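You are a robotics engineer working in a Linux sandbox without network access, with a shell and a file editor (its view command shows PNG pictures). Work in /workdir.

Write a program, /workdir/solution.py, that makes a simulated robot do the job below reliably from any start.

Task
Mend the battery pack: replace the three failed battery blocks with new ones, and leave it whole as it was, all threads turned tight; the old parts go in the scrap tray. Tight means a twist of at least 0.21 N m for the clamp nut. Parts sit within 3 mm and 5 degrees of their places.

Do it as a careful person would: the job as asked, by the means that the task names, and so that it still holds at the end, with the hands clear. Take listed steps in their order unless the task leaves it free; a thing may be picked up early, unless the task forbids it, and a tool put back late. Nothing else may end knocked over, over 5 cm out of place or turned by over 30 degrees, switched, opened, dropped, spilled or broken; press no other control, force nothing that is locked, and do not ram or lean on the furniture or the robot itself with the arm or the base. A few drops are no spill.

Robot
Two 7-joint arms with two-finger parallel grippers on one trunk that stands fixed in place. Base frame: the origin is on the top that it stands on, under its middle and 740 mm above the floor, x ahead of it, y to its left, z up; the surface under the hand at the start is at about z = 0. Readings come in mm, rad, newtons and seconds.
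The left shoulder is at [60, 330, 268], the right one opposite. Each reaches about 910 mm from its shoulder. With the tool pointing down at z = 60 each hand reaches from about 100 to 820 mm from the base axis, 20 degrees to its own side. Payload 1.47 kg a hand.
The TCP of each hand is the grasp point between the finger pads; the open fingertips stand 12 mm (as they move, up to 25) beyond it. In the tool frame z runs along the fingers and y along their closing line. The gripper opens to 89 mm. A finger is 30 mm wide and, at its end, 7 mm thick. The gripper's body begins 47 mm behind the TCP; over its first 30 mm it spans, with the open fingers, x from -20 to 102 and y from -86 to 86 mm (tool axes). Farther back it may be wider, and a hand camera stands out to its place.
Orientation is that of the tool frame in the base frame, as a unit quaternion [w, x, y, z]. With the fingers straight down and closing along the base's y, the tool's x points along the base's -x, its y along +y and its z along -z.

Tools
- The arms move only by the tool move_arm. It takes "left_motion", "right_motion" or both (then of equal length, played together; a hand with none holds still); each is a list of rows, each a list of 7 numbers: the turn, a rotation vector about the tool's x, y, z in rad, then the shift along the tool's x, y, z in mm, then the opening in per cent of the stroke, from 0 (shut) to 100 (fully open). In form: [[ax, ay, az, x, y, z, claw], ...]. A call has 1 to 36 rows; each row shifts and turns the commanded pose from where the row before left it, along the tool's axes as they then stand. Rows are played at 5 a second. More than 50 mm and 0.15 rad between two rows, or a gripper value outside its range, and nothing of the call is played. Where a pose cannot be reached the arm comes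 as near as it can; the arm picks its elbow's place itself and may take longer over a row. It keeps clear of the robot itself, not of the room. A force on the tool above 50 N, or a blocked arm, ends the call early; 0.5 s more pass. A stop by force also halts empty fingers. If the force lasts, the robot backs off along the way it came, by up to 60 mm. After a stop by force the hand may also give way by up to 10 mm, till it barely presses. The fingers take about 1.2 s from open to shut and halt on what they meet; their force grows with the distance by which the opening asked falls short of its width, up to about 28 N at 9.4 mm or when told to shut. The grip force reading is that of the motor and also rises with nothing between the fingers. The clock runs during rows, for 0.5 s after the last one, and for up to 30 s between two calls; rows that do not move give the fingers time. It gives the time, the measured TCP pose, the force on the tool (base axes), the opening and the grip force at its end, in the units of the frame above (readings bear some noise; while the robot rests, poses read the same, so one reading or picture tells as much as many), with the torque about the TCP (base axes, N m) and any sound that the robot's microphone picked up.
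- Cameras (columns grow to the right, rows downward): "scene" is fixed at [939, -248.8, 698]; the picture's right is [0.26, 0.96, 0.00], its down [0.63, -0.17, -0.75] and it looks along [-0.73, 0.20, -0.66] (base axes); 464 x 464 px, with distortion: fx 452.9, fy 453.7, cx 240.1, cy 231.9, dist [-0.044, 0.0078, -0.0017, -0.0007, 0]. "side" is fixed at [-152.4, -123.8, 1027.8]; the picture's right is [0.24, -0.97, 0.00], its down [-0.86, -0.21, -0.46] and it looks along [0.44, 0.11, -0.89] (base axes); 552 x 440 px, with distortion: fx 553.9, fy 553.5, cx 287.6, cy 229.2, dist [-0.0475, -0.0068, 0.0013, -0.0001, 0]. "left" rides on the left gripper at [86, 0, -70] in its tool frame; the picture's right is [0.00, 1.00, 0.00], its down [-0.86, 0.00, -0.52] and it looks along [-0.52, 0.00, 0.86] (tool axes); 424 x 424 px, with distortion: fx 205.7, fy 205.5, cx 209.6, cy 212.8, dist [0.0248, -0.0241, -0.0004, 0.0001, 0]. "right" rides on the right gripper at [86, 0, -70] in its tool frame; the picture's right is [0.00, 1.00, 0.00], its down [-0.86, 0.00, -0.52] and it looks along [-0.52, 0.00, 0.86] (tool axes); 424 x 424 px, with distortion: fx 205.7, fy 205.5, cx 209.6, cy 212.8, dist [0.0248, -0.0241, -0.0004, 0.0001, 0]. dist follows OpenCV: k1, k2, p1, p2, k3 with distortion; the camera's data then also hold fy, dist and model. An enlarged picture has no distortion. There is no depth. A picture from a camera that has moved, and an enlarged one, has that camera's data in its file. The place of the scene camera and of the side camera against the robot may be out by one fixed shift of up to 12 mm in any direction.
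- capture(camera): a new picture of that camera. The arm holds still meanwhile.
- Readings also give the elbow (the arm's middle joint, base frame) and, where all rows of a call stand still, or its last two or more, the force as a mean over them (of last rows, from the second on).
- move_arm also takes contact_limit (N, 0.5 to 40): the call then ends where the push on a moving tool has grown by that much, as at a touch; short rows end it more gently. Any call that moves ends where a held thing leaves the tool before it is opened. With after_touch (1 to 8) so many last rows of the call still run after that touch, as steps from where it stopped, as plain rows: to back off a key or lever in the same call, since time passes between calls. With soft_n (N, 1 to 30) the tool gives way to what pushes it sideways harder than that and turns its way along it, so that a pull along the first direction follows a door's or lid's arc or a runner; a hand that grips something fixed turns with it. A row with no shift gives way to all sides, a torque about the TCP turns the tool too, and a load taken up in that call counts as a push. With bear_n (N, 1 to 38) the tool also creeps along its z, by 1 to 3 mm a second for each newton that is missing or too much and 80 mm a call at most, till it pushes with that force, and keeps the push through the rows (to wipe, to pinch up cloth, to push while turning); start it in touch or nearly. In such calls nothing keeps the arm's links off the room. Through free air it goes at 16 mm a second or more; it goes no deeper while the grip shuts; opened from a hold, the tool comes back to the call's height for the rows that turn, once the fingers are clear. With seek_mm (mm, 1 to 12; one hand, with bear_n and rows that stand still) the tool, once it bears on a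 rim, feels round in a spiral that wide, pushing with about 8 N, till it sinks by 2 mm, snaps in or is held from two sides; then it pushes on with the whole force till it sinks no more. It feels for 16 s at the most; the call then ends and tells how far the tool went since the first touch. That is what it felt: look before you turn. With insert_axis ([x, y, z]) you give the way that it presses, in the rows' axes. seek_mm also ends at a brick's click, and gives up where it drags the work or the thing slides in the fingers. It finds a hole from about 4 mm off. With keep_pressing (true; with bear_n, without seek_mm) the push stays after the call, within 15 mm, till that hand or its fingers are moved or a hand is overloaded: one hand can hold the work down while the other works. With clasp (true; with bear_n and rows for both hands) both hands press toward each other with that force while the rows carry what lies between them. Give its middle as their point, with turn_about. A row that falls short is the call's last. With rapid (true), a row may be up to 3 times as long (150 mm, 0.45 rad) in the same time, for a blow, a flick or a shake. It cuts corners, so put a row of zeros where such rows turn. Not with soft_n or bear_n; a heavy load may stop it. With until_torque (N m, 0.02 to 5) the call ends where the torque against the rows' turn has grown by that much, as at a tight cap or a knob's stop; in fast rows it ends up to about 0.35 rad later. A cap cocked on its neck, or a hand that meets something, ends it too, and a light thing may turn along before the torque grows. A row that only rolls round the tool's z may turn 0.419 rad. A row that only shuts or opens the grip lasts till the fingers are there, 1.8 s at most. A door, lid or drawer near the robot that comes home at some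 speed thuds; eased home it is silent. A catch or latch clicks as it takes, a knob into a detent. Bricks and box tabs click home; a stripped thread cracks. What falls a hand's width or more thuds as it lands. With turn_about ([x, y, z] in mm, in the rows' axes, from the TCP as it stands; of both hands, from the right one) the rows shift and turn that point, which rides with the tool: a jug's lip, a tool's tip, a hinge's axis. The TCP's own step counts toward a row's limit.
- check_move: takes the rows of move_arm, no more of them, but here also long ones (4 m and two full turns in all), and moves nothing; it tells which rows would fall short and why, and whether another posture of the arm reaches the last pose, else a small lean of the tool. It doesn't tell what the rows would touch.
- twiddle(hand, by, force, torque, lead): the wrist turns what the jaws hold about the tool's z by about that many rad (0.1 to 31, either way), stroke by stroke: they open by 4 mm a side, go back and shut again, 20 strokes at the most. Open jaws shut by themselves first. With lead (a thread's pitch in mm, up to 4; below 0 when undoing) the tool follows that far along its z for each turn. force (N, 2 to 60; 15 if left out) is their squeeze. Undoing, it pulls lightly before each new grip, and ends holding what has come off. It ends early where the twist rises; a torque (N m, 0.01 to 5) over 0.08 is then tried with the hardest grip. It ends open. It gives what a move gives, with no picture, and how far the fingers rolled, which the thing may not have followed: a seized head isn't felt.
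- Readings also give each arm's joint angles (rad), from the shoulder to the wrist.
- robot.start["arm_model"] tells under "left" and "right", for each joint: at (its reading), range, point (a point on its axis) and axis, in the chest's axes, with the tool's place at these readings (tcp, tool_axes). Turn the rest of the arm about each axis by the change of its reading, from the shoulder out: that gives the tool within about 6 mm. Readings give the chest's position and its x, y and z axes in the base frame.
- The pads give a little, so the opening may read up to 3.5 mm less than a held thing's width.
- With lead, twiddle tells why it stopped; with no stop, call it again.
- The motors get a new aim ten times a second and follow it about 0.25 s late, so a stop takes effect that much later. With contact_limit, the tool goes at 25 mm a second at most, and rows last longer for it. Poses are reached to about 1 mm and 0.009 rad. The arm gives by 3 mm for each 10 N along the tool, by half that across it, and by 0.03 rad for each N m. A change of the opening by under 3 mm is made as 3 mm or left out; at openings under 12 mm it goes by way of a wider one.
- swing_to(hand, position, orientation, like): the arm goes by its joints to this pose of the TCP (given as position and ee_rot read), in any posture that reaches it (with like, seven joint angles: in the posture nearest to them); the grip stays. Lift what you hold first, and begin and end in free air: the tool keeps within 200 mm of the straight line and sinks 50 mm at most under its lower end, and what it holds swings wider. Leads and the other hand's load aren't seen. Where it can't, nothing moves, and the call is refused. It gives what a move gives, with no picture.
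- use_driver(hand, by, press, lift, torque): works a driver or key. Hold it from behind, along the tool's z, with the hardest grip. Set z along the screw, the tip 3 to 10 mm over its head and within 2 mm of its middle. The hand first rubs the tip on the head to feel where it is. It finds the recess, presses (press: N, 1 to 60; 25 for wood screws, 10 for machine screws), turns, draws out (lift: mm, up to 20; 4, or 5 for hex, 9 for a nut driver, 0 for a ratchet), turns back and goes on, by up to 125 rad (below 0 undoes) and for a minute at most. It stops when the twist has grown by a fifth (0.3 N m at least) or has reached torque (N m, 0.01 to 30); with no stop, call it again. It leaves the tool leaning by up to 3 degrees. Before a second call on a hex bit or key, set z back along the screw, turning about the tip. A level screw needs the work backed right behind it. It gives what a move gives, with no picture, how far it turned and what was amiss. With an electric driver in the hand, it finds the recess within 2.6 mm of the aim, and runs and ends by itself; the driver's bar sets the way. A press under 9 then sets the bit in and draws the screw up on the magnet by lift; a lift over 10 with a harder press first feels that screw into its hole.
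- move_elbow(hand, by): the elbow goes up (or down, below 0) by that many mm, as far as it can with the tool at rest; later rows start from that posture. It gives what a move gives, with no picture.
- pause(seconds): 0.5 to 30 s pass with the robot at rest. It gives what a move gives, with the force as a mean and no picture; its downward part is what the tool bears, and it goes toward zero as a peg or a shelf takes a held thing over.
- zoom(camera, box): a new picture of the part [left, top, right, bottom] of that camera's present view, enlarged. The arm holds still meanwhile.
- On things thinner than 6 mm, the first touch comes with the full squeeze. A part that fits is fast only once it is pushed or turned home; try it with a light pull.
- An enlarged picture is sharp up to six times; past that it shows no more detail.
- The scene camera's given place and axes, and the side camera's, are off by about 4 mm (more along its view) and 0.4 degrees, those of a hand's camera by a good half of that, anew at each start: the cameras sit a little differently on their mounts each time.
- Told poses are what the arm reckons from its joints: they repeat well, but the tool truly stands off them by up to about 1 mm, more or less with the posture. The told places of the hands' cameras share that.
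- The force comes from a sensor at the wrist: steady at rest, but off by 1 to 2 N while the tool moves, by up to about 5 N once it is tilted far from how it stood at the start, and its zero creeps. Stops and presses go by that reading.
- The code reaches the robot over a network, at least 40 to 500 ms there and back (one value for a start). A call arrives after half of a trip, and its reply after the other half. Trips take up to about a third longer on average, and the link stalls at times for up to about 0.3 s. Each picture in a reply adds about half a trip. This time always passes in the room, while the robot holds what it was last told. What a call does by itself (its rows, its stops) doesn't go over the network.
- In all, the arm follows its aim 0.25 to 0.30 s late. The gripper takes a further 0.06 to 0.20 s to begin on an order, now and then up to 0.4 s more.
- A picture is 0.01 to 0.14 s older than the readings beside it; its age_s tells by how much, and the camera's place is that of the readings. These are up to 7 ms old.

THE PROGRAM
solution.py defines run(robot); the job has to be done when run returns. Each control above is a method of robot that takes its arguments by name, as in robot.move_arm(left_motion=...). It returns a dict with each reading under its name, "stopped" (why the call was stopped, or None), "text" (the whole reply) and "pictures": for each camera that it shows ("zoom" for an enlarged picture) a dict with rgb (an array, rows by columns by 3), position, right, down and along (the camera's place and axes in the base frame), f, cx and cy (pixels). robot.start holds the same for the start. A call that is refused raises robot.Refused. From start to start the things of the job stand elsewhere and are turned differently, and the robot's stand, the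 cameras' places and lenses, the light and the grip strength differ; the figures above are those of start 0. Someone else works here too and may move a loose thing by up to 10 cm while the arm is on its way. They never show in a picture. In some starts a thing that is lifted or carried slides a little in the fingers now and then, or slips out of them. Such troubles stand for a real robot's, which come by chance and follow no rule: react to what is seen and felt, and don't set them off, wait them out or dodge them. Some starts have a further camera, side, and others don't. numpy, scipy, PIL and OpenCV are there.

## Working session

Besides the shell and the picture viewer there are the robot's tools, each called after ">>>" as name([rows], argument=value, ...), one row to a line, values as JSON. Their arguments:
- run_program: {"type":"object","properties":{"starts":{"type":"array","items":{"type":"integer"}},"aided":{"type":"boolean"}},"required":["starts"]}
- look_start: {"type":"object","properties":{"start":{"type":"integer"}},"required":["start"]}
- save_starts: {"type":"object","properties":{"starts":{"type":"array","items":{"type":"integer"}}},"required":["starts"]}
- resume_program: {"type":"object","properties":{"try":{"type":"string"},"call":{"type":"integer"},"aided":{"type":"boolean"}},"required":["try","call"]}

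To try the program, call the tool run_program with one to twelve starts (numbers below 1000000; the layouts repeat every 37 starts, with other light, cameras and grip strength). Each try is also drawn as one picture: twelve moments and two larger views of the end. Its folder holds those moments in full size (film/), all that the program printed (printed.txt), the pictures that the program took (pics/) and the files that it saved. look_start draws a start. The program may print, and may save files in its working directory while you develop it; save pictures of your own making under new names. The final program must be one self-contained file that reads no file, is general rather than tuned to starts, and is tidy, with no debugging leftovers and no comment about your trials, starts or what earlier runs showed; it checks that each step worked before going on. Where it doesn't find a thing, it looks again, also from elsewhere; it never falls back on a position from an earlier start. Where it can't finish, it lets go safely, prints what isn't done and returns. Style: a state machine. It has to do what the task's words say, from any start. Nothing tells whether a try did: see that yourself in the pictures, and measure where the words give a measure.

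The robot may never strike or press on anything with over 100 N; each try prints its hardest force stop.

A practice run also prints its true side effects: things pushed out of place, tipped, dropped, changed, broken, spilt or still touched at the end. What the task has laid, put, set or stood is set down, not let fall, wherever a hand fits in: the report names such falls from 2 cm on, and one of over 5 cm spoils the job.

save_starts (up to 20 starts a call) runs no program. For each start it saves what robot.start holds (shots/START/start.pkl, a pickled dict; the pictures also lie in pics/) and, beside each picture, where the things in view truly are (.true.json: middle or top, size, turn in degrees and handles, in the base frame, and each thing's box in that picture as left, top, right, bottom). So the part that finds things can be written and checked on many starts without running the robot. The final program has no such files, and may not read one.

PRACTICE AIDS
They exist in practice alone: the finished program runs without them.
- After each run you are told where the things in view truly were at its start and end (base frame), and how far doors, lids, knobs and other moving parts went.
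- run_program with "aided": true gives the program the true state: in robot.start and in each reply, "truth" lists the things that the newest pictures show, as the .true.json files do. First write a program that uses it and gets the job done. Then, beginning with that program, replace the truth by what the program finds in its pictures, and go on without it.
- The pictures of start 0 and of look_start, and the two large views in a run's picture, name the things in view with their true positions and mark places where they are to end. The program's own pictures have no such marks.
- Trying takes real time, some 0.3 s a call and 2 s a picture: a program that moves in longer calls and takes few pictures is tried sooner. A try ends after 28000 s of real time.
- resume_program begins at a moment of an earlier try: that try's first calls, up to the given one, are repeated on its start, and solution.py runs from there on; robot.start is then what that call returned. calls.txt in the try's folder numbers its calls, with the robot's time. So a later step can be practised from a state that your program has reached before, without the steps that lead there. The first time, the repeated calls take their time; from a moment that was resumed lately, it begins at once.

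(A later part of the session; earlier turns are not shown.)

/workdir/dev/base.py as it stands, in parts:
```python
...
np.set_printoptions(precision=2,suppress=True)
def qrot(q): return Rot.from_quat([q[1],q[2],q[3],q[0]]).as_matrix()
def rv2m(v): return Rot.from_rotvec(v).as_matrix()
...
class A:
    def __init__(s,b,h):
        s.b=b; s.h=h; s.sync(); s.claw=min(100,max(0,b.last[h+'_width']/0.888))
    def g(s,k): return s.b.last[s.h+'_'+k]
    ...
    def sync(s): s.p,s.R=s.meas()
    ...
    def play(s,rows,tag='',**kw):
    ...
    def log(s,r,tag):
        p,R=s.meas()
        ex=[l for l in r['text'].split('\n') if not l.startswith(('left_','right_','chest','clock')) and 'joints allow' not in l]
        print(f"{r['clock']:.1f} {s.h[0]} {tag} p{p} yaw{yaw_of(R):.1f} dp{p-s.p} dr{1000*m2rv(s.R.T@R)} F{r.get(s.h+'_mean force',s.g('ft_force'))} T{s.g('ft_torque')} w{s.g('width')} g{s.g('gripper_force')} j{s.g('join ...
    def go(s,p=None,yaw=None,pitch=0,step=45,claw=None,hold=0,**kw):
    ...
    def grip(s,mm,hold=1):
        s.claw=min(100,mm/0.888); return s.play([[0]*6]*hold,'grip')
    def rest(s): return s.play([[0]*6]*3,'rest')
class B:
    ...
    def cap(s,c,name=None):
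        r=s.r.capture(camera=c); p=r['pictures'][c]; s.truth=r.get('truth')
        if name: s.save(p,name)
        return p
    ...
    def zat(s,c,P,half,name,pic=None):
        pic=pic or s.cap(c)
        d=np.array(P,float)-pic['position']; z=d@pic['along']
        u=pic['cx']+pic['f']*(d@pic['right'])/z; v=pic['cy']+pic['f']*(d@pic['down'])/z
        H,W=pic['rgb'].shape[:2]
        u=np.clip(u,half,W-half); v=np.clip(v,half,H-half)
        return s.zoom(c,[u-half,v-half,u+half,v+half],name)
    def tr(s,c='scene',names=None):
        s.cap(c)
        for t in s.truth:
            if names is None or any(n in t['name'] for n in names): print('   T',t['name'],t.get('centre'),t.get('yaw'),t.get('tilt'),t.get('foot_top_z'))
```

```bash
cd /workdir; ls runs; cat runs/004*/printed.txt | cut -c1-300; for d in runs/00[456]*; do head -1 $d/printed.txt; tail -1 $d/printed.txt; ls -l --time-style=full-iso $d/solution.py $d/c0.png; done
```

```text
002_start0
003_start0
004_start0
004_start1
004_start10
1798308188.4758387
2.1 r go p[ 300.1 -380.9  329.8] yaw-0.1 dp[ 0.1 -0.9 -0.2] dr[-2.  2.  2.] F[0.5, 0.0, 0.1] T[0.0, 0.08, 0.0] w88.8 g0.0 j[0.78, -1.035, -0.538, 2.368, -0.461, 1.723, -2.731] 
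3.9 l go p[315.  129.9 170.2] yaw-0.0 dp[ 0.  -0.1  0.2] dr[ 0. -0.  0.] F[0.0, 0.3, -0.3] T[-0.06, 0.0, 0.0] w37.2 g0.0 j[1.031, -0.457, -0.354, 2.627, -0.188, 0.955, -2.321] 
5.2 l go p[315.7 130.1 117.4] yaw-0.0 dp[0.7 0.1 0.4] dr[0. 0. 0.] F[0.0, -0.3, -0.1] T[0.07, -0.01, 0.02] w37.2 g0.1 j[1.037, -0.339, -0.387, 2.707, -0.183, 0.757, -2.339] 
7.0 l grip p[315.4 130.6 117.2] yaw-0.0 dp[0.4 0.6 0.2] dr[ 0. -2. -0.] F[-0.22, 0.7, 0.09] T[0.08, -0.04, 0.01] w27.9 g28.0 j[1.035, -0.34, -0.386, 2.71, -0.185, 0.757, -2.337] 
10.7 l stroke0 p[315.3 130.1 118.1] yaw-90.1 dp[0.3  0.1  0.16] dr[ 2.83 -0.    1.41] F[0.51, -0.35, 0.06] T[0.06, 0.22, 0.03] w27.9 g27.8 j[0.309, -0.337, 0.367, 2.705, 0.176, 0.763, 2.098] 
14.5 l ret p[315.1 130.2 117.8] yaw-0.5 dp[ 0.1   0.2  -0.14] dr[-0.  0.  8.] F[0.1, -0.2, -0.4] T[0.02, 0.01, 0.0] w36.8 g0.1 j[1.025, -0.339, -0.372, 2.709, -0.176, 0.759, -2.347] 
16.6 l grip p[315.  130.4 117.9] yaw-0.1 dp[ 0.    0.4  -0.04] dr[-2.  2.  2.] F[0.11, 0.69, 0.06] T[0.01, 0.03, 0.02] w27.9 g16.5 j[1.021, -0.339, -0.37, 2.707, -0.176, 0.763, -2.344] 
21.0 l stroke1 p[314.9 130.  119. ] yaw-90.0 dp[-0.1   0.    0.13] dr[ 2.83  2.83 -0.  ] F[0.38, -0.54, -0.1] T[0.02, -0.02, 0.03] w27.9 g15.8 j[0.314, -0.337, 0.363, 2.704, 0.169, 0.768, 2.107] 
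24.9 l ret p[315.4 130.4 120.8] yaw-0.1 dp[0.4  0.4  1.93] dr[2. 4. 2.] F[0.1, 0.1, 0.0] T[-0.02, 0.0, 0.01] w37.2 g0.0 j[1.033, -0.349, -0.384, 2.704, -0.18, 0.771, -2.342] 
27.8 l grip p[314.8 130.7 120.2] yaw-0.1 dp[-0.2   0.7   1.33] dr[2. 4. 2.] F[-0.18, 0.03, 0.44] T[0.01, 0.0, 0.02] w27.9 g15.5 j[1.033, -0.347, -0.384, 2.705, -0.18, 0.77, -2.344] 
31.4 l stroke2 p[315.3 130.2 121. ] yaw-89.8 dp[0.3  0.2  1.19] dr[ 1.41  1.41 -2.83] F[-0.3, -0.13, 0.25] T[0.0, -0.03, 0.03] w27.9 g16.4 j[0.333, -0.342, 0.342, 2.702, 0.161, 0.773, 2.115] 
35.2 l ret p[315.4 130.2 120.5] yaw-0.1 dp[0.4  0.2  0.69] dr[ 2. -2.  2.] F[0.1, -0.1, -0.4] T[0.03, 0.02, 0.01] w37.2 g0.1 j[1.045, -0.351, -0.394, 2.705, -0.192, 0.768, -2.332] 
37.5 l grip p[315.5 130.6 120.5] yaw0.2 dp[0.5  0.6  0.69] dr[-0. -2. -4.] F[-0.01, 0.31, -0.15] T[0.07, -0.01, 0.01] w27.9 g16.6 j[1.044, -0.351, -0.393, 2.705, -0.192, 0.77, -2.328] 
41.1 l stroke3 p[315.3 129.8 121.4] yaw-89.9 dp[ 0.3  -0.2   0.65] dr[ 4.24  1.41 -1.41] F[0.5, -0.38, -0.19] T[-0.02, -0.02, 0.04] w27.9 g16.1 j[0.298, -0.346, 0.379, 2.7, 0.18, 0.778, 2.1] 
42.8 l pull p[315.3 129.8 121.4] yaw-90.0 dp[ 0.3  -0.2  -2.35] dr[ 4.24  1.41 -0.  ] F[3.48, -2.36, -7.6] T[-0.04, -0.08, 0.04] w27.9 g15.9 j[0.298, -0.347, 0.379, 2.7, 0.18, 0.777, 2.098] 
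43.8 l back p[315.3 129.8 121.4] yaw-90.0 dp[ 0.3  -0.2   0.65] dr[ 4.24  1.41 -0.  ] F[1.3, -0.8, -3.1] T[-0.02, -0.03, 0.03] w27.9 g16.3 j[0.298, -0.347, 0.379, 2.7, 0.18, 0.778, 2.098] 
47.6 l ret p[315.1 130.1 121.5] yaw-0.1 dp[0.1  0.1  0.75] dr[-2.  2.  2.] F[0.3, 0.2, -0.4] T[-0.02, 0.02, 0.0] w37.2 g0.1 j[1.056, -0.353, -0.403, 2.702, -0.194, 0.778, -2.328] 
49.8 l grip p[314.6 130.5 121.5] yaw-0.1 dp[-0.4   0.5   0.75] dr[-2.  2.  2.] F[-1.1, 1.2, 0.31] T[0.0, 0.02, 0.02] w27.9 g16.3 j[1.054, -0.353, -0.403, 2.702, -0.195, 0.78, -2.33] 
54.2 l stroke4 p[315.1 130.3 122.8] yaw-90.2 dp[0.1  0.3  1.11] dr[2.83 2.83 2.83] F[0.19, -0.44, -0.3] T[0.01, 0.19, 0.04] w27.9 g16.3 j[0.311, -0.349, 0.365, 2.7, 0.173, 0.782, 2.098] 
55.9 l pull p[315.  130.3 122.8] yaw-90.2 dp[ 0.    0.3  -1.89] dr[0.   2.83 2.83] F[3.63, -2.63, -8.33] T[-0.04, 0.06, 0.04] w27.9 g15.9 j[0.311, -0.353, 0.365, 2.702, 0.173, 0.78, 2.1] 
56.9 l back p[315.  130.3 122.8] yaw-90.2 dp[0.   0.3  1.11] dr[0.   2.83 2.83] F[0.1, 0.1, -0.9] T[0.0, 0.11, 0.04] w27.9 g17.0 j[0.311, -0.351, 0.367, 2.702, 0.173, 0.78, 2.1] 
61.5 l ret p[315.2 130.2 123.2] yaw0.1 dp[0.2  0.2  1.51] dr[-2.  2. -2.] F[-0.2, -0.1, -0.1] T[0.02, -0.05, 0.01] w37.2 g0.0 j[1.035, -0.353, -0.382, 2.698, -0.185, 0.784, -2.334] 
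63.6 l grip p[315.2 130.4 123.3] yaw0.1 dp[0.2  0.4  1.61] dr[-4.  2. -2.] F[-0.14, 0.09, 0.06] T[0.04, -0.03, 0.01] w27.9 g16.3 j[1.035, -0.353, -0.382, 2.698, -0.185, 0.784, -2.334] 
67.3 l stroke5 p[315.1 129.8 124.2] yaw-90.1 dp[ 0.1  -0.2   1.58] dr[2.83 2.83 1.41] F[-0.28, -0.1, 0.16] T[-0.01, -0.03, 0.03] w27.9 g16.5 j[0.314, -0.351, 0.361, 2.695, 0.173, 0.787, 2.101] 
68.9 l pull p[315.1 129.8 124.2] yaw-90.2 dp[ 0.1  -0.2  -1.42] dr[4.24 1.41 2.83] F[2.98, -2.34, -7.24] T[-0.03, -0.11, 0.03] w27.9 g16.3 j[0.314, -0.351, 0.361, 2.697, 0.173, 0.787, 2.1] 
69.9 l back p[315.1 129.8 124.2] yaw-90.2 dp[ 0.1  -0.2   1.58] dr[2.83 2.83 2.83] F[-0.3, 0.1, -0.3] T[0.0, -0.03, 0.03] w27.9 g16.6 j[0.314, -0.351, 0.361, 2.695, 0.173, 0.787, 2.1] 
73.7 l ret p[315.3 129.9 124.7] yaw-0.3 dp[ 0.3  -0.1   2.08] dr[ 4. -2.  6.] F[0.0, -0.1, -0.1] T[0.02, 0.01, 0.02] w37.2 g0.1 j[1.049, -0.363, -0.396, 2.7, -0.192, 0.784, -2.335] 
75.9 l grip p[315.3 130.6 124.4] yaw-0.0 dp[0.3  0.6  1.78] dr[ 2. -0. -0.] F[-0.08, 0.67, 0.09] T[0.01, -0.01, 0.02] w27.9 g16.7 j[1.045, -0.363, -0.394, 2.7, -0.194, 0.785, -2.33] 
79.5 l stroke6 p[315.3 130.  125.2] yaw-89.8 dp[0.3  0.   1.64] dr[ 1.41  1.41 -2.83] F[-0.33, -2.89, -0.36] T[-0.04, 0.22, -0.02] w27.9 g16.6 j[0.328, -0.354, 0.347, 2.697, 0.166, 0.789, 2.112] 
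81.2 l pull p[315.3 130.  125.3] yaw-89.7 dp[ 0.3   0.   -1.26] dr[ 0.    2.83 -5.66] F[3.43, -2.78, -7.28] T[-0.06, 0.1, -0.01] w27.9 g16.0 j[0.328, -0.356, 0.347, 2.698, 0.166, 0.789, 2.114] 
82.2 l back p[315.3 130.  125.2] yaw-89.8 dp[0.3  0.   1.64] dr[ 0.    2.83 -2.83] F[0.6, -0.4, -0.2] T[-0.01, 0.15, 0.03] w27.9 g16.4 j[0.328, -0.356, 0.347, 2.697, 0.166, 0.789, 2.112] 
86.0 l ret p[315.3 130.4 124.9] yaw-0.0 dp[0.3  0.4  1.34] dr[ 4. -0. -0.] F[0.0, 0.2, -0.3] T[-0.03, -0.01, 0.01] w37.2 g0.2 j[1.052, -0.365, -0.4, 2.7, -0.195, 0.787, -2.328] 
88.2 l grip p[315.  130.8 125. ] yaw0.2 dp[0.   0.8  1.44] dr[ 2. -0. -4.] F[0.01, 0.48, 0.06] T[-0.01, -0.01, 0.01] w27.9 g16.4 j[1.051, -0.365, -0.4, 2.7, -0.195, 0.789, -2.325] 
92.6 l stroke7 p[315.1 130.1 126. ] yaw-90.2 dp[0.1 0.1 1.5] dr[ 2.83 -2.83  2.83] F[0.73, -0.15, -0.79] T[0.05, -0.02, 0.03] w27.9 g16.3 j[0.328, -0.356, 0.344, 2.697, 0.171, 0.792, 2.101] 
94.2 l pull p[315.  130.1 126. ] yaw-90.2 dp[ 0.   0.1 -1.5] dr[ 2.83 -2.83  2.83] F[3.82, -2.43, -8.51] T[0.0, -0.08, 0.02] w27.9 g16.0 j[0.328, -0.358, 0.344, 2.697, 0.171, 0.792, 2.1] 
95.2 l back p[315.1 130.1 126. ] yaw-90.2 dp[0.1 0.1 1.5] dr[ 2.83 -2.83  2.83] F[1.5, -0.8, -3.8] T[-0.01, -0.04, 0.01] w27.9 g16.1 j[0.328, -0.358, 0.344, 2.697, 0.171, 0.792, 2.1] 
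100.5 l ret p[315.1 130.3 127. ] yaw0.2 dp[0.1 0.3 2.5] dr[ 0. -0. -4.] F[0.2, 0.1, -0.4] T[0.01, 0.01, 0.0] w37.2 g0.1 j[1.058, -0.37, -0.403, 2.697, -0.199, 0.798, -2.32] 
102.8 l grip p[315.1 130.5 127.1] yaw0.2 dp[0.1 0.5 2.6] dr[-2.  0. -4.] F[0.13, 0.35, -0.16] T[0.0, 0.0, 0.0] w27.9 g16.2 j[1.056, -0.368, -0.403, 2.695, -0.199, 0.799, -2.32] 
106.5 l stroke8 p[314.9 130.1 127.2] yaw-89.9 dp[-0.1   0.1   1.76] dr[ 1.41  1.41 -1.41] F[0.11, -0.34, -1.0] T[0.0, -0.02, 0.01] w27.9 g16.7 j[0.297, -0.365, 0.379, 2.695, 0.183, 0.799, 2.096] 
108.1 l pull p[314.8 130.  130.7] yaw-90.0 dp[-0.2   0.    2.26] dr[ 1.41  4.24 -0.  ] F[0.1, 0.16, -0.91] T[-0.02, 0.03, 0.01] w27.9 g16.1 j[0.298, -0.372, 0.375, 2.69, 0.183, 0.813, 2.094] 
OFF 8
   T clamp nut [315.0, 130.0, 102.0] 179.0 1 [87.0, 117.0]
   T clamp nut [315.0, -150.0, 91.0] -90.0 0 [76.0, 106.0]
   T battery cradle [315.0, -10.0, 43.0] -90.0 0 [0.0, 86.0]
109.8 l go p[314.2 130.4 180.6] yaw-90.0 dp[-0.8   0.4   2.16] dr[ 1.41  4.24 -0.  ] F[0.4, 0.2, -0.8] T[0.0, 0.05, 0.01] w27.9 g16.5 j[0.333, -0.469, 0.318, 2.608, 0.168, 0.993, 2.096] 
117.2 l go p[314.5 130.3 180.6] yaw-0.0 dp[-0.5   0.3   2.16] dr[-0.  6.  0.] F[0.3, 0.1, -1.1] T[0.0, 0.04, 0.01] w27.9 g16.9 j[1.187, -0.504, -0.496, 2.602, -0.271, 1.012, -2.25] 
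   T clamp nut [315.0, 130.0, 152.0] -91.0 0 [137.0, 167.0]
   T clamp nut [315.0, -150.0, 91.0] -90.0 0 [76.0, 106.0]
   T battery cradle [315.0, -10.0, 43.0] -90.0 0 [0.0, 86.0]
1798308417.5650985
1798308187.7901855
2.8 r go p[ 300.9 -379.6  330.6] yaw-0.0 dp[0.9 0.4 0.6] dr[0. 0. 0.] F[0.0, 0.0, 0.1] T[0.0, 0.01, -0.01] w88.7 g0.1 j[0.639, -0.969, -0.478, 2.377, -0.391, 1.669, -2.829] 
4.6 l go p[364.9 180.  169.9] yaw0.1 dp[-0.1  0.  -0.1] dr[-4.  4. -2.] F[0.1, -0.2, -0.1] T[0.04, 0.03, 0.0] w36.7 g0.1 j[1.468, -0.625, -0.941, 2.548, -0.569, 1.077, -2.213] 
5.6 l go p[364.7 180.2 117.2] yaw0.1 dp[-0.3  0.2  0.2] dr[-2.  2. -2.] F[-0.1, 0.1, -0.3] T[0.0, -0.01, 0.0] w36.7 g0.0 j[1.517, -0.51, -1.072, 2.627, -0.593, 0.873, -2.227] 
7.0 l grip p[364.6 179.9 117.3] yaw0.1 dp[-0.4 -0.1  0.3] dr[-2.  2. -2.] F[-0.19, -0.47, -0.19] T[0.01, 0.03, -0.01] w28.1 g28.0 j[1.515, -0.51, -1.072, 2.627, -0.595, 0.871, -2.227] 
10.4 l stroke0 p[364.8 180.  118.2] yaw-90.2 dp[-0.2   0.    0.26] dr[0.   2.83 2.83] F[-0.11, -0.07, 0.3] T[0.01, 0.01, 0.03] w28.1 g27.9 j[0.742, -0.272, -0.29, 2.658, -0.117, 0.749, 2.117] 
13.8 l ret p[364.5 179.8 118.4] yaw-0.2 dp[-0.5  -0.2   0.46] dr[4. 2. 4.] F[-0.1, -0.1, -0.4] T[0.01, -0.01, 0.0] w36.7 g0.1 j[1.513, -0.52, -1.072, 2.628, -0.599, 0.874, -2.231] 
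15.8 l grip p[365.3 179.9 118.6] yaw-0.1 dp[ 0.3  -0.1   0.66] dr[2. 4. 2.] F[-0.01, -0.72, -0.19] T[-0.09, 0.0, -0.02] w28.1 g16.7 j[1.517, -0.515, -1.073, 2.625, -0.593, 0.876, -2.232] 
19.2 l stroke1 p[364.9 179.7 119.6] yaw-89.9 dp[-0.1  -0.3   0.72] dr[ 1.41 -1.41 -1.41] F[-2.26, -2.62, 0.53] T[0.03, 0.03, -0.02] w28.1 g16.5 j[0.693, -0.272, -0.241, 2.658, -0.093, 0.75, 2.1] 
23.1 l ret p[365.6 180.1 119.2] yaw-0.3 dp[0.6  0.1  0.33] dr[ 0. -2.  6.] F[0.2, -0.4, -0.2] T[0.06, 0.04, 0.0] w37.3 g0.1 j[1.445, -0.468, -1.004, 2.632, -0.532, 0.848, -2.281] 
25.2 l grip p[365.1 179.9 119. ] yaw-0.2 dp[ 0.1  -0.1   0.12] dr[ 0. -2.  4.] F[0.0, -0.43, 0.07] T[0.01, 0.0, 0.0] w28.1 g16.4 j[1.443, -0.468, -1.002, 2.634, -0.532, 0.848, -2.279] 
28.6 l stroke2 p[364.9 179.8 120.1] yaw-89.8 dp[-0.1  -0.2   0.29] dr[ 0.    2.83 -2.83] F[-0.16, -0.95, -0.23] T[0.07, 0.07, 0.04] w28.1 g16.2 j[0.67, -0.272, -0.216, 2.656, -0.086, 0.754, 2.096] 
32.2 l ret p[364.8 180.6 121.1] yaw-0.1 dp[-0.2   0.6   1.29] dr[4. 0. 2.] F[0.0, 0.1, -0.2] T[0.0, -0.01, 0.0] w37.3 g0.1 j[1.433, -0.473, -0.993, 2.634, -0.529, 0.852, -2.283] 
34.2 l grip p[365.  179.9 121. ] yaw-0.1 dp[ 0.   -0.1   1.19] dr[2. 6. 2.] F[0.28, -0.8, -0.2] T[-0.08, 0.01, 0.0] w28.1 g16.5 j[1.44, -0.468, -0.997, 2.627, -0.52, 0.857, -2.286] 
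37.6 l stroke3 p[364.8 180.  122.1] yaw-90.0 dp[-0.2   0.    1.35] dr[ 0.    2.83 -0.  ] F[-0.18, -0.35, 0.13] T[0.03, -0.01, 0.04] w28.1 g16.4 j[0.656, -0.276, -0.202, 2.653, -0.08, 0.761, 2.089] 
39.0 l pull p[364.7 180.  122.1] yaw-90.1 dp[-0.3   0.   -1.65] dr[0.   0.   1.41] F[3.13, -2.13, -7.03] T[0.0, -0.07, 0.04] w28.1 g16.8 j[0.656, -0.276, -0.202, 2.655, -0.08, 0.761, 2.089] 
39.8 l back p[364.8 180.  122.1] yaw-90.1 dp[-0.2   0.    1.35] dr[0.   2.83 1.41] F[0.1, -0.2, -0.3] T[0.02, -0.01, 0.03] w28.1 g16.6 j[0.656, -0.276, -0.202, 2.653, -0.08, 0.761, 2.089] 
43.5 l ret p[364.8 180.6 121.2] yaw-0.2 dp[-0.2   0.6   0.45] dr[ 2. -0.  4.] F[0.0, -0.2, 0.0] T[0.03, 0.0, 0.01] w37.3 g0.0 j[1.431, -0.471, -0.99, 2.632, -0.527, 0.855, -2.288] 
45.4 l grip p[364.6 179.9 121.6] yaw-0.0 dp[-0.4  -0.1   0.85] dr[ 0. -0.  0.] F[-0.01, -0.31, 0.05] T[0.04, 0.0, 0.0] w28.1 g16.8 j[1.431, -0.469, -0.986, 2.632, -0.524, 0.853, -2.281] 
49.6 l stroke4 p[364.9 179.8 122.7] yaw-90.0 dp[-0.1  -0.2   1.01] dr[ 0.    2.83 -0.  ] F[0.54, -0.49, -1.44] T[0.02, 0.02, 0.02] w28.1 g16.7 j[0.628, -0.276, -0.173, 2.653, -0.07, 0.763, 2.082] 
51.0 l pull p[364.9 179.8 122.7] yaw-90.0 dp[-0.1  -0.2  -1.99] dr[ 0.    2.83 -0.  ] F[3.83, -2.23, -8.82] T[-0.02, -0.05, 0.02] w28.1 g16.1 j[0.627, -0.278, -0.173, 2.655, -0.07, 0.761, 2.082] 
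51.9 l back p[364.9 179.8 122.7] yaw-90.0 dp[-0.1  -0.2   1.01] dr[ 0.    2.83 -0.  ] F[1.6, -1.0, -4.7] T[-0.01, -0.01, 0.01] w28.1 g16.4 j[0.627, -0.276, -0.173, 2.655, -0.07, 0.761, 2.082] 
56.7 l ret p[365.  180.1 123. ] yaw0.1 dp[0.   0.1  1.31] dr[-2. -4. -2.] F[0.1, -0.1, -0.4] T[0.03, 0.02, 0.01] w37.3 g0.0 j[1.363, -0.436, -0.918, 2.635, -0.473, 0.838, -2.318] 
58.7 l grip p[365.  179.7 123.1] yaw0.1 dp[ 0.   -0.3   1.41] dr[-2. -4. -2.] F[-0.04, -0.66, -0.26] T[0.03, 0.0, 0.01] w28.1 g16.0 j[1.363, -0.436, -0.918, 2.635, -0.471, 0.838, -2.318] 
62.9 l stroke5 p[364.8 179.9 123.8] yaw-90.0 dp[-0.2  -0.1   1.17] dr[-1.41 -1.41 -0.  ] F[0.67, -0.4, -0.17] T[0.02, 0.02, 0.03] w28.1 g16.5 j[0.583, -0.279, -0.127, 2.655, -0.051, 0.763, 2.068] 
64.3 l pull p[364.7 179.9 123.8] yaw-90.0 dp[-0.3  -0.1  -1.83] dr[-1.41 -1.41 -0.  ] F[4.03, -2.14, -7.83] T[-0.04, -0.07, 0.03] w28.1 g16.0 j[0.581, -0.281, -0.127, 2.656, -0.051, 0.761, 2.068] 
65.1 l back p[364.8 179.9 123.8] yaw-90.0 dp[-0.2  -0.1   1.17] dr[-1.41 -1.41 -0.  ] F[0.7, -0.5, -1.4] T[0.02, 0.01, 0.03] w28.1 g16.4 j[0.581, -0.279, -0.126, 2.655, -0.049, 0.763, 2.066] 
69.5 l ret p[365.  180.  124.2] yaw-0.0 dp[0.   0.   1.58] dr[ 2. -2.  0.] F[0.4, -0.4, 0.0] T[0.07, 0.06, 0.0] w37.3 g0.1 j[1.367, -0.442, -0.922, 2.632, -0.473, 0.843, -2.321] 
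71.5 l grip p[365.  179.9 124.3] yaw-0.0 dp[ 0.   -0.1   1.67] dr[ 2. -2.  0.] F[0.38, -0.37, 0.0] T[0.06, 0.06, 0.0] w28.1 g15.9 j[1.367, -0.442, -0.922, 2.632, -0.473, 0.843, -2.321] 
74.9 l stroke6 p[364.7 179.6 125.2] yaw-89.8 dp[-0.3  -0.4   1.64] dr[ 2.83 -0.   -2.83] F[0.09, -0.45, 0.2] T[0.05, 0.01, 0.0] w28.1 g16.5 j[0.574, -0.279, -0.119, 2.649, -0.045, 0.771, 2.065] 
76.3 l pull p[364.6 179.6 125.2] yaw-89.8 dp[-0.4  -0.4  -1.36] dr[-0.   -2.83 -2.83] F[3.53, -2.18, -7.08] T[0.01, -0.07, 0.01] w28.1 g16.6 j[0.574, -0.281, -0.119, 2.651, -0.045, 0.77, 2.065] 
77.1 l back p[364.7 179.6 125.2] yaw-89.8 dp[-0.3  -0.4   1.64] dr[ 2.83 -0.   -2.83] F[0.2, -0.3, -0.3] T[0.05, 0.02, 0.01] w28.1 g16.7 j[0.574, -0.279, -0.119, 2.649, -0.045, 0.771, 2.065] 
80.7 l ret p[364.8 180.4 125.9] yaw-0.2 dp[-0.2   0.4   2.34] dr[ 6. -0.  4.] F[0.1, -0.4, -0.3] T[0.07, 0.02, 0.01] w37.3 g0.0 j[1.365, -0.45, -0.922, 2.632, -0.471, 0.848, -2.327] 
82.7 l grip p[365.  179.6 125.8] yaw-0.1 dp[ 0.   -0.4   2.24] dr[-2.  0.  2.] F[0.08, -0.6, -0.09] T[0.01, 0.04, 0.01] w28.1 g16.4 j[1.365, -0.443, -0.916, 2.628, -0.471, 0.853, -2.321] 
86.1 l stroke7 p[364.9 179.7 126.8] yaw-89.8 dp[-0.1 -0.3  2.3] dr[-1.41  1.41 -2.83] F[0.27, 0.12, -0.03] T[0.01, 0.05, 0.0] w28.1 g16.4 j[0.578, -0.286, -0.12, 2.651, -0.052, 0.775, 2.073] 
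87.5 l pull p[364.7 179.7 129.6] yaw-89.8 dp[-0.3 -0.3  2.1] dr[-4.24  1.41 -2.83] F[-0.02, -0.21, -0.94] T[0.04, 0.0, 0.01] w28.1 g16.4 j[0.578, -0.293, -0.12, 2.648, -0.052, 0.784, 2.073] 
OFF 7
   T clamp nut [365.0, 180.0, 101.0] -90.0 0 [86.0, 116.0]
   T clamp nut [365.0, -100.0, 91.0] -90.0 0 [76.0, 106.0]
   T battery cradle [365.0, 40.0, 43.0] -90.0 0 [0.0, 86.0]
88.6 l go p[364.9 180.3 180. ] yaw-89.8 dp[-0.1  0.3  2.5] dr[-4.24  1.41 -2.83] F[0.4, -0.2, -0.3] T[0.04, 0.06, 0.01] w28.1 g16.9 j[0.606, -0.391, -0.141, 2.566, -0.068, 0.962, 2.087] 
95.9 l go p[364.7 180.6 179.3] yaw0.5 dp[-0.3  0.6  1.8] dr[ 2. -2. -8.] F[0.3, -0.3, -0.9] T[0.05, 0.04, 0.01] w28.1 g15.6 j[1.464, -0.653, -0.923, 2.536, -0.574, 1.108, -2.201] 
   T clamp nut [365.0, 181.0, 150.0] 5.0 0 [135.0, 165.0]
   T clamp nut [365.0, -100.0, 91.0] -90.0 0 [76.0, 106.0]
   T battery cradle [365.0, 40.0, 43.0] -90.0 0 [0.0, 86.0]
1798308371.2158809
1798308188.236318
1.5 r go p[ 300.3 -379.7  330.2] yaw-0.0 dp[0.3 0.3 0.2] dr[ 2. -6. -0.] F[0.4, -0.2, 0.1] T[0.02, 0.05, -0.01] w88.7 g0.1 j[-0.869, -0.911, 0.393, 2.391, 0.309, 1.616, 2.536] 
3.4 l go p[365.3  80.2 169.8] yaw0.2 dp[ 0.3  0.2 -0.2] dr[ 0.  0. -4.] F[0.1, 0.1, -0.1] T[0.0, 0.02, 0.0] w37.3 g0.0 j[0.473, -0.18, 0.208, 2.409, 0.047, 0.909, -2.491] 
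4.5 l go p[364.8  80.5 116.5] yaw0.2 dp[-0.2  0.5 -0.5] dr[-2.  2. -4.] F[-0.1, 0.2, 0.3] T[-0.02, 0.0, 0.0] w37.3 g0.0 j[0.471, -0.079, 0.215, 2.477, 0.024, 0.742, -2.471] 
6.2 l grip p[364.7  80.3 116.6] yaw0.2 dp[-0.3  0.3 -0.4] dr[ 0.  0. -4.] F[-0.19, -0.1, 0.3] T[-0.02, -0.01, 0.02] w28.1 g28.0 j[0.471, -0.079, 0.215, 2.478, 0.024, 0.74, -2.471] 
9.7 l stroke0 p[365.6  81.1 117.7] yaw-89.7 dp[ 0.6   1.1  -0.24] dr[-1.41  1.41 -5.66] F[1.34, 2.47, 0.13] T[-0.02, 0.01, -0.02] w28.1 g27.8 j[0.244, -0.087, 0.44, 2.478, 0.052, 0.744, 2.218] 
13.2 l ret p[365.1  80.7 118.3] yaw-0.2 dp[0.1  0.7  0.36] dr[4. 2. 4.] F[-0.3, 0.1, 0.1] T[0.0, -0.03, 0.0] w36.7 g0.1 j[0.478, -0.082, 0.206, 2.478, 0.031, 0.744, -2.484] 
15.5 l grip p[365.1  80.6 118.3] yaw0.0 dp[0.1  0.6  0.36] dr[4. 2. 0.] F[-0.16, 0.01, 0.32] T[0.0, -0.03, 0.01] w28.1 g21.6 j[0.476, -0.082, 0.208, 2.478, 0.031, 0.744, -2.48] 
19.0 l stroke1 p[365.7  80.8 119.4] yaw-89.7 dp[0.7  0.8  0.53] dr[ 4.24  1.41 -5.66] F[0.64, 2.6, 1.14] T[-0.02, -0.05, -0.01] w28.1 g21.6 j[0.243, -0.087, 0.442, 2.471, 0.054, 0.754, 2.22] 
22.8 l ret p[365.2  79.9 119.4] yaw-0.3 dp[ 0.2  -0.1   0.53] dr[ 2. -2.  6.] F[-0.2, 0.3, 0.1] T[-0.04, -0.03, 0.01] w36.7 g0.1 j[0.478, -0.086, 0.208, 2.477, 0.028, 0.745, -2.48] 
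24.8 l grip p[365.2  80.4 119.4] yaw-0.0 dp[0.2  0.4  0.53] dr[ 2. -2.  0.] F[-0.28, 0.93, 0.37] T[-0.01, -0.06, 0.02] w28.1 g21.6 j[0.478, -0.086, 0.208, 2.477, 0.026, 0.745, -2.477] 
28.3 l stroke2 p[365.5  81.  120. ] yaw-89.7 dp[0.5  1.   0.19] dr[ 0.    0.   -5.66] F[0.86, 2.56, 1.29] T[-0.03, -0.04, -0.01] w28.1 g21.4 j[0.239, -0.093, 0.445, 2.473, 0.058, 0.754, 2.217] 
31.8 l ret p[365.6  80.5 120.2] yaw-0.1 dp[0.6  0.5  0.39] dr[ 4. -2.  2.] F[-0.2, 0.4, 0.0] T[-0.06, -0.02, 0.01] w36.7 g0.0 j[0.482, -0.087, 0.202, 2.477, 0.028, 0.747, -2.48] 
34.1 l grip p[365.4  80.5 120.3] yaw0.1 dp[0.4  0.5  0.49] dr[ 4. -2. -2.] F[-0.24, 0.34, 0.03] T[-0.05, -0.03, 0.01] w28.1 g21.3 j[0.482, -0.087, 0.204, 2.477, 0.026, 0.747, -2.475] 
37.6 l stroke3 p[365.6  80.4 121.3] yaw-90.2 dp[0.6  0.4  0.55] dr[ 1.41 -4.24  2.83] F[-0.31, -0.29, 0.24] T[-0.01, -0.01, 0.03] w28.1 g21.8 j[0.241, -0.094, 0.443, 2.473, 0.065, 0.756, 2.204] 
39.1 l pull p[365.6  80.5 121.3] yaw-90.2 dp[ 0.6   0.5  -2.45] dr[-0.   -2.83  2.83] F[2.77, -2.38, -6.8] T[-0.05, -0.09, 0.03] w28.1 g21.3 j[0.241, -0.096, 0.443, 2.473, 0.065, 0.754, 2.204] 
40.0 l back p[365.6  80.4 121.3] yaw-90.2 dp[0.6  0.4  0.55] dr[-0.   -2.83  2.83] F[0.8, -0.9, -2.6] T[-0.03, -0.03, 0.03] w28.1 g21.9 j[0.241, -0.096, 0.443, 2.473, 0.065, 0.754, 2.204] 
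43.7 l ret p[364.9  79.9 121.5] yaw-0.2 dp[-0.1  -0.1   0.75] dr[ 4. -2.  4.] F[0.0, 0.5, 0.1] T[-0.07, 0.01, 0.01] w36.7 g0.0 j[0.485, -0.091, 0.201, 2.477, 0.03, 0.75, -2.48] 
46.2 l grip p[364.8  80.3 121.3] yaw-0.0 dp[-0.2   0.3   0.55] dr[2. 0. 0.] F[-1.09, 1.36, 0.87] T[-0.08, -0.02, 0.01] w28.1 g21.7 j[0.483, -0.091, 0.202, 2.475, 0.028, 0.752, -2.477] 
49.7 l stroke4 p[365.6  81.1 122.2] yaw-89.6 dp[0.6  1.1  0.51] dr[ 0.    2.83 -7.07] F[1.5, 2.31, 0.16] T[-0.06, -0.1, -0.01] w28.1 g21.9 j[0.229, -0.098, 0.456, 2.471, 0.061, 0.761, 2.215] 
51.2 l pull p[365.5  81.1 122.2] yaw-89.6 dp[ 0.5   1.1  -2.49] dr[ 0.    2.83 -7.07] F[3.96, 0.67, -4.08] T[-0.07, -0.15, 0.01] w28.1 g21.1 j[0.229, -0.099, 0.456, 2.471, 0.061, 0.759, 2.215] 
52.1 l back p[365.6  81.1 122.2] yaw-89.6 dp[0.6  1.1  0.51] dr[ 0.    2.83 -7.07] F[2.0, 2.0, 0.3] T[-0.04, -0.11, 0.0] w28.1 g21.9 j[0.229, -0.098, 0.456, 2.471, 0.061, 0.761, 2.215] 
56.2 l ret p[365.   79.8 123.5] yaw-0.1 dp[ 0.   -0.2   1.81] dr[0. 0. 2.] F[-0.1, 0.0, 0.0] T[-0.01, -0.02, 0.01] w36.7 g0.0 j[0.485, -0.093, 0.201, 2.47, 0.026, 0.761, -2.475] 
58.5 l grip p[365.1  80.2 123.4] yaw-0.0 dp[0.1  0.2  1.71] dr[0. 0. 0.] F[0.04, 0.14, 0.33] T[-0.02, 0.0, 0.0] w28.1 g21.5 j[0.485, -0.093, 0.201, 2.471, 0.026, 0.761, -2.475] 
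62.0 l stroke5 p[365.4  80.8 124.3] yaw-89.7 dp[0.4  0.8  1.67] dr[-2.83  0.   -5.66] F[0.99, 2.69, 0.45] T[-0.06, -0.03, -0.02] w28.1 g21.5 j[0.229, -0.103, 0.456, 2.47, 0.065, 0.764, 2.213] 
63.5 l pull p[365.4  80.8 124.3] yaw-89.7 dp[ 0.4   0.8  -1.33] dr[-2.83  0.   -5.66] F[4.21, 0.44, -6.72] T[-0.08, -0.12, -0.02] w28.1 g21.7 j[0.229, -0.103, 0.456, 2.47, 0.065, 0.764, 2.213] 
64.4 l back p[365.4  80.8 124.3] yaw-89.7 dp[0.4  0.8  1.67] dr[ 0.    0.   -5.66] F[1.2, 2.7, 0.2] T[-0.04, -0.03, -0.01] w28.1 g21.7 j[0.229, -0.103, 0.456, 2.47, 0.063, 0.766, 2.213] 
68.2 l ret p[365.2  80.7 123.8] yaw-0.2 dp[0.2  0.7  1.17] dr[4. 0. 4.] F[-0.2, 0.6, 0.3] T[-0.09, -0.02, 0.0] w36.7 g0.1 j[0.49, -0.094, 0.192, 2.471, 0.031, 0.761, -2.484] 
70.4 l grip p[364.9  80.6 123.8] yaw0.1 dp[-0.1   0.6   1.17] dr[ 2.  2. -2.] F[-0.48, 1.17, 0.36] T[-0.04, -0.07, 0.0] w28.1 g22.0 j[0.49, -0.094, 0.194, 2.471, 0.03, 0.763, -2.477] 
73.9 l stroke6 p[365.5  81.  124.7] yaw-89.7 dp[0.5  1.   1.14] dr[ 0.    2.83 -5.66] F[1.9, 2.45, 0.02] T[-0.06, -0.05, -0.02] w28.1 g22.2 j[0.222, -0.103, 0.463, 2.466, 0.061, 0.771, 2.215] 
75.4 l pull p[365.4  81.1 124.8] yaw-89.6 dp[ 0.4   1.1  -1.76] dr[-1.41  4.24 -7.07] F[5.12, 0.21, -6.21] T[-0.1, -0.12, 0.0] w28.1 g21.8 j[0.222, -0.103, 0.463, 2.466, 0.061, 0.77, 2.215] 
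76.3 l back p[365.4  81.  124.7] yaw-89.6 dp[0.4  1.   1.14] dr[ 0.    5.65 -7.07] F[2.2, 2.3, 0.0] T[-0.05, -0.05, -0.01] w28.1 g22.1 j[0.222, -0.103, 0.463, 2.466, 0.061, 0.771, 2.217] 
80.1 l ret p[365.8  80.2 125.2] yaw-0.1 dp[0.8  0.2  1.64] dr[ 4. -0.  2.] F[-0.2, 0.4, 0.5] T[-0.06, -0.03, 0.01] w36.7 g0.0 j[0.492, -0.096, 0.192, 2.468, 0.031, 0.764, -2.484] 
82.1 l grip p[365.6  80.5 125. ] yaw-0.0 dp[0.6  0.5  1.44] dr[ 4. -0. -0.] F[-0.23, 0.75, 0.58] T[-0.06, -0.01, 0.01] w28.1 g22.0 j[0.49, -0.096, 0.192, 2.468, 0.03, 0.766, -2.48] 
85.6 l stroke7 p[365.4  80.2 126. ] yaw-90.0 dp[0.4 0.2 1.5] dr[-0.   -2.83 -0.  ] F[-0.22, 0.06, -0.38] T[-0.02, -0.03, 0.0] w28.1 g21.4 j[0.223, -0.106, 0.461, 2.466, 0.07, 0.771, 2.204] 
87.2 l pull p[365.3  80.4 128.9] yaw-90.0 dp[0.3 0.4 1.4] dr[-0.   -2.83 -0.  ] F[-0.76, 0.41, -0.51] T[-0.06, -0.1, 0.0] w28.1 g21.5 j[0.223, -0.113, 0.461, 2.464, 0.073, 0.78, 2.199] 
OFF 7
   T clamp nut [365.0, 80.0, 101.0] -89.0 0 [86.0, 116.0]
   T clamp nut [365.0, -200.0, 91.0] -90.0 0 [76.0, 106.0]
88.5 l go p[364.7  80.6 179.2] yaw-90.0 dp[-0.3  0.6  1.7] dr[-0.   -2.83 -0.  ] F[0.0, 0.5, -0.4] T[-0.06, 0.0, 0.01] w28.1 g21.8 j[0.229, -0.213, 0.442, 2.393, 0.113, 0.944, 2.164] 
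95.8 l go p[365.1  80.6 179.1] yaw0.2 dp[0.1 0.6 1.6] dr[ 4. -2. -4.] F[-0.3, 0.2, -0.5] T[-0.02, -0.04, 0.02] w28.1 g22.0 j[0.663, -0.194, 0.021, 2.398, 0.007, 0.934, -2.459] 
   T clamp nut [365.0, 80.0, 152.0] 1.0 0 [136.0, 167.0]
   T clamp nut [365.0, -200.0, 91.0] -90.0 0 [76.0, 106.0]
1798308379.2207124
1798308188.4758387
1798308417.5650985
-rw-r--r-- 1 agent agent 246518 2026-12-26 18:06:55.818979651 +0000 runs/004_start0/c0.png
-rw-r--r-- 1 agent agent   4930 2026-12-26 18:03:07.560077536 +0000 runs/004_start0/solution.py
1798308187.7901855
1798308371.2158809
-rw-r--r-- 1 agent agent 244345 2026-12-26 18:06:10.174977469 +0000 runs/004_start1/c0.png
-rw-r--r-- 1 agent agent   4930 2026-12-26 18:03:06.471691965 +0000 runs/004_start1/solution.py
1798308188.236318
1798308379.2207124
-rw-r--r-- 1 agent agent 219803 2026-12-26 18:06:17.714977830 +0000 runs/004_start10/c0.png
-rw-r--r-- 1 agent agent   4930 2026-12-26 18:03:07.322372652 +0000 runs/004_start10/solution.py
```

```bash
cd /workdir; python3 - <<'EOF'
s=open('dev/base.py').read()
s=s.replace("def qrot","LOG=open('log.txt','w')\ndef log(*a,**k): print(*a,file=LOG,flush=True)\ndef qrot",1)
s=s.replace('''        print(f"{r['clock']''','''        log(f"{r['clock']''').replace("print('   T'","log('   T'")
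s=s.replace(''' j{s.g('joint angles')}"''','''"''')
s=s.replace("s.claw=min(100,max(0,b.last[h+'_width']/0.888))","s.claw=0 if b.last[h+'_gripper_force']>5 else min(100,max(0,b.last[h+'_width']/0.888))")
s=s.replace("s.claw=min(100,mm/0.888); return s.play([[0]*6]*hold,'grip')","s.claw=min(100,mm/0.888); r=s.play([[0]*6]*hold,'grip'); s.sync(); return r")
open('dev/base.py','w').write(s)
EOF
cat > dev/e4.py <<'EOF'
def undo(b,a,P):
    lo,hi=(0,270) if a.h=='left' else (-270,0)
    z=117
    a.go([P[0],P[1],170],lo,claw=42); a.go([P[0],P[1],z],lo)
    for k in range(12):
        a.grip(0)
        n=12; dz=1.25*0.75
        a.play([[0,0,-np.radians(270)/n,0,0,-dz/n]]*n,f'stroke{k}')
        if k>=6:
            a.play([[0,0,0,0,0,-3]]+[[0]*6]*3,'pull')
            if a.g('mean force')[2]>-2:
                log('OFF',k); return
            a.play([[0,0,0,0,0,3]],'back')
        a.claw=42
        a.play([[0]*6]+[[0,0,np.radians(270)/n,0,0,0]]*n,'ret'); a.sync()
def setdown(a,xy,z,op):
    a.go([xy[0],xy[1],a.p[2]]); a.go([xy[0],xy[1],z+8])
    a.play([[0,0,0,0,0,1.5]]*10,'touch',contact_limit=3)
    a.grip(op); a.go(a.p+[0,0,130])
def run(robot):
    b=B(robot); L,R=b.L,b.R
    x,y=365,40
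    b.zat('left',L.p+[0,0,-25],50,'nut_in_hand')
    setdown(L,[200,200],41,45)
    L.go([x-10,y+140,150],0); b.zat('left',[x,y+140,80],40,'stud')
    L.go([250,300,300],0)
    undo(b,R,[x,y-140])
    R.go(R.p+[0,0,50]); setdown(R,[170,-170],41,45)
    R.go([x,y,170],-90,claw=30)
    R.go([x,y,103]); b.cap('right','clamp_open'); R.grip(0); b.cap('right','clamp_grip')
    R.play([[0,0,0,0,0,-2]]*3+[[0]*6]*3,'lift')
    R.go([x,y,190]); b.cap('right','clamp_up'); b.tr('right',['bar','cradle'])
    setdown(R,[140,20],35,30)
    R.go([x+38,y,170],-90,claw=30)
    R.go([x+38,y,107]); b.cap('right','red_open'); R.grip(0); b.cap('right','red_grip')
    for k in range(6):
        R.play([[0,0,0,0,0,-2]]+[[0]*6]*3,'pull')
    b.tr('right',['bar','cradle'])
EOF
cat dev/base.py dev/e4.py > solution.py
```

```text
(no output)
```

>>> resume_program(try="004_start1", call=40, aided=true)

```text
start 1: the program ran to its end; ended at 219 s after 71 calls; force stops 0; side effects: bp plus is still touched; picture: runs/005_start1/film.png
truly, at the start (base frame, mm): battery block middle [419.0, 282.0, 33.0], turned 151.0 degrees; battery block middle [365.0, 103.0, 39.0], turned -90.0 degrees; battery block middle [275.0, 282.0, 33.0], turned 175.0 degrees; battery block middle [365.0, 19.0, 39.0], turned -90.0 degrees; battery block middle [365.0, -23.0, 39.0], turned -90.0 degrees; battery block middle [326.0, 476.0, 33.0], turned 0.0 degrees; clamp bar middle [365.0, 40.0, 80.0], turned -90.0 degrees; red bus bar middle [403.0, 40.0, 84.0], turned -90.0 degrees; black bus bar middle [327.0, 40.0, 84.0], turned -90.0 degrees; clamp nut middle [365.0, 180.0, 91.0], turned -90.0 degrees; clamp nut middle [365.0, -100.0, 91.0], turned -90.0 degrees; failed battery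 block middle [365.0, 145.0, 39.0], turned -90.0 degrees; failed battery block middle [365.0, 61.0, 39.0], turned -90.0 degrees; failed battery block middle [365.0, -65.0, 39.0], turned -90.0 degrees; scrap tray top [345.0, -290.0, 4.0], turned -90.0 degrees; battery cradle middle [365.0, 40.0, 43.0], turned -90.0 degrees
truly, at the end (base frame, mm): battery block middle [419.0, 282.0, 33.0], turned 151.0 degrees; battery block middle [365.0, 103.0, 39.0], turned -90.0 degrees; battery block middle [275.0, 282.0, 33.0], turned 175.0 degrees; battery block middle [365.0, 19.0, 39.0], turned -90.0 degrees; battery block middle [365.0, -23.0, 39.0], turned -90.0 degrees; battery block middle [326.0, 476.0, 33.0], turned 0.0 degrees; clamp bar middle [140.0, 21.0, 12.0], turned -90.0 degrees; red bus bar middle [403.0, 40.0, 96.0], turned -90.0 degrees; black bus bar middle [327.0, 40.0, 84.0], turned -90.0 degrees; clamp nut middle [200.0, 201.0, 15.0], turned 5.0 degrees; clamp nut middle [170.0, -170.0, 15.0], turned -89.0 degrees; failed battery block middle [365.0, 145.0, 39.0], turned -90.0 degrees; failed battery block middle [365.0, 61.0, 39.0], turned -90.0 degrees; failed battery block middle [365.0, -65.0, 39.0], turned -90.0 degrees; scrap tray top [345.0, -290.0, 4.0], turned -90.0 degrees; battery cradle middle [365.0, 40.0, 43.0], turned -90.0 degrees
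```

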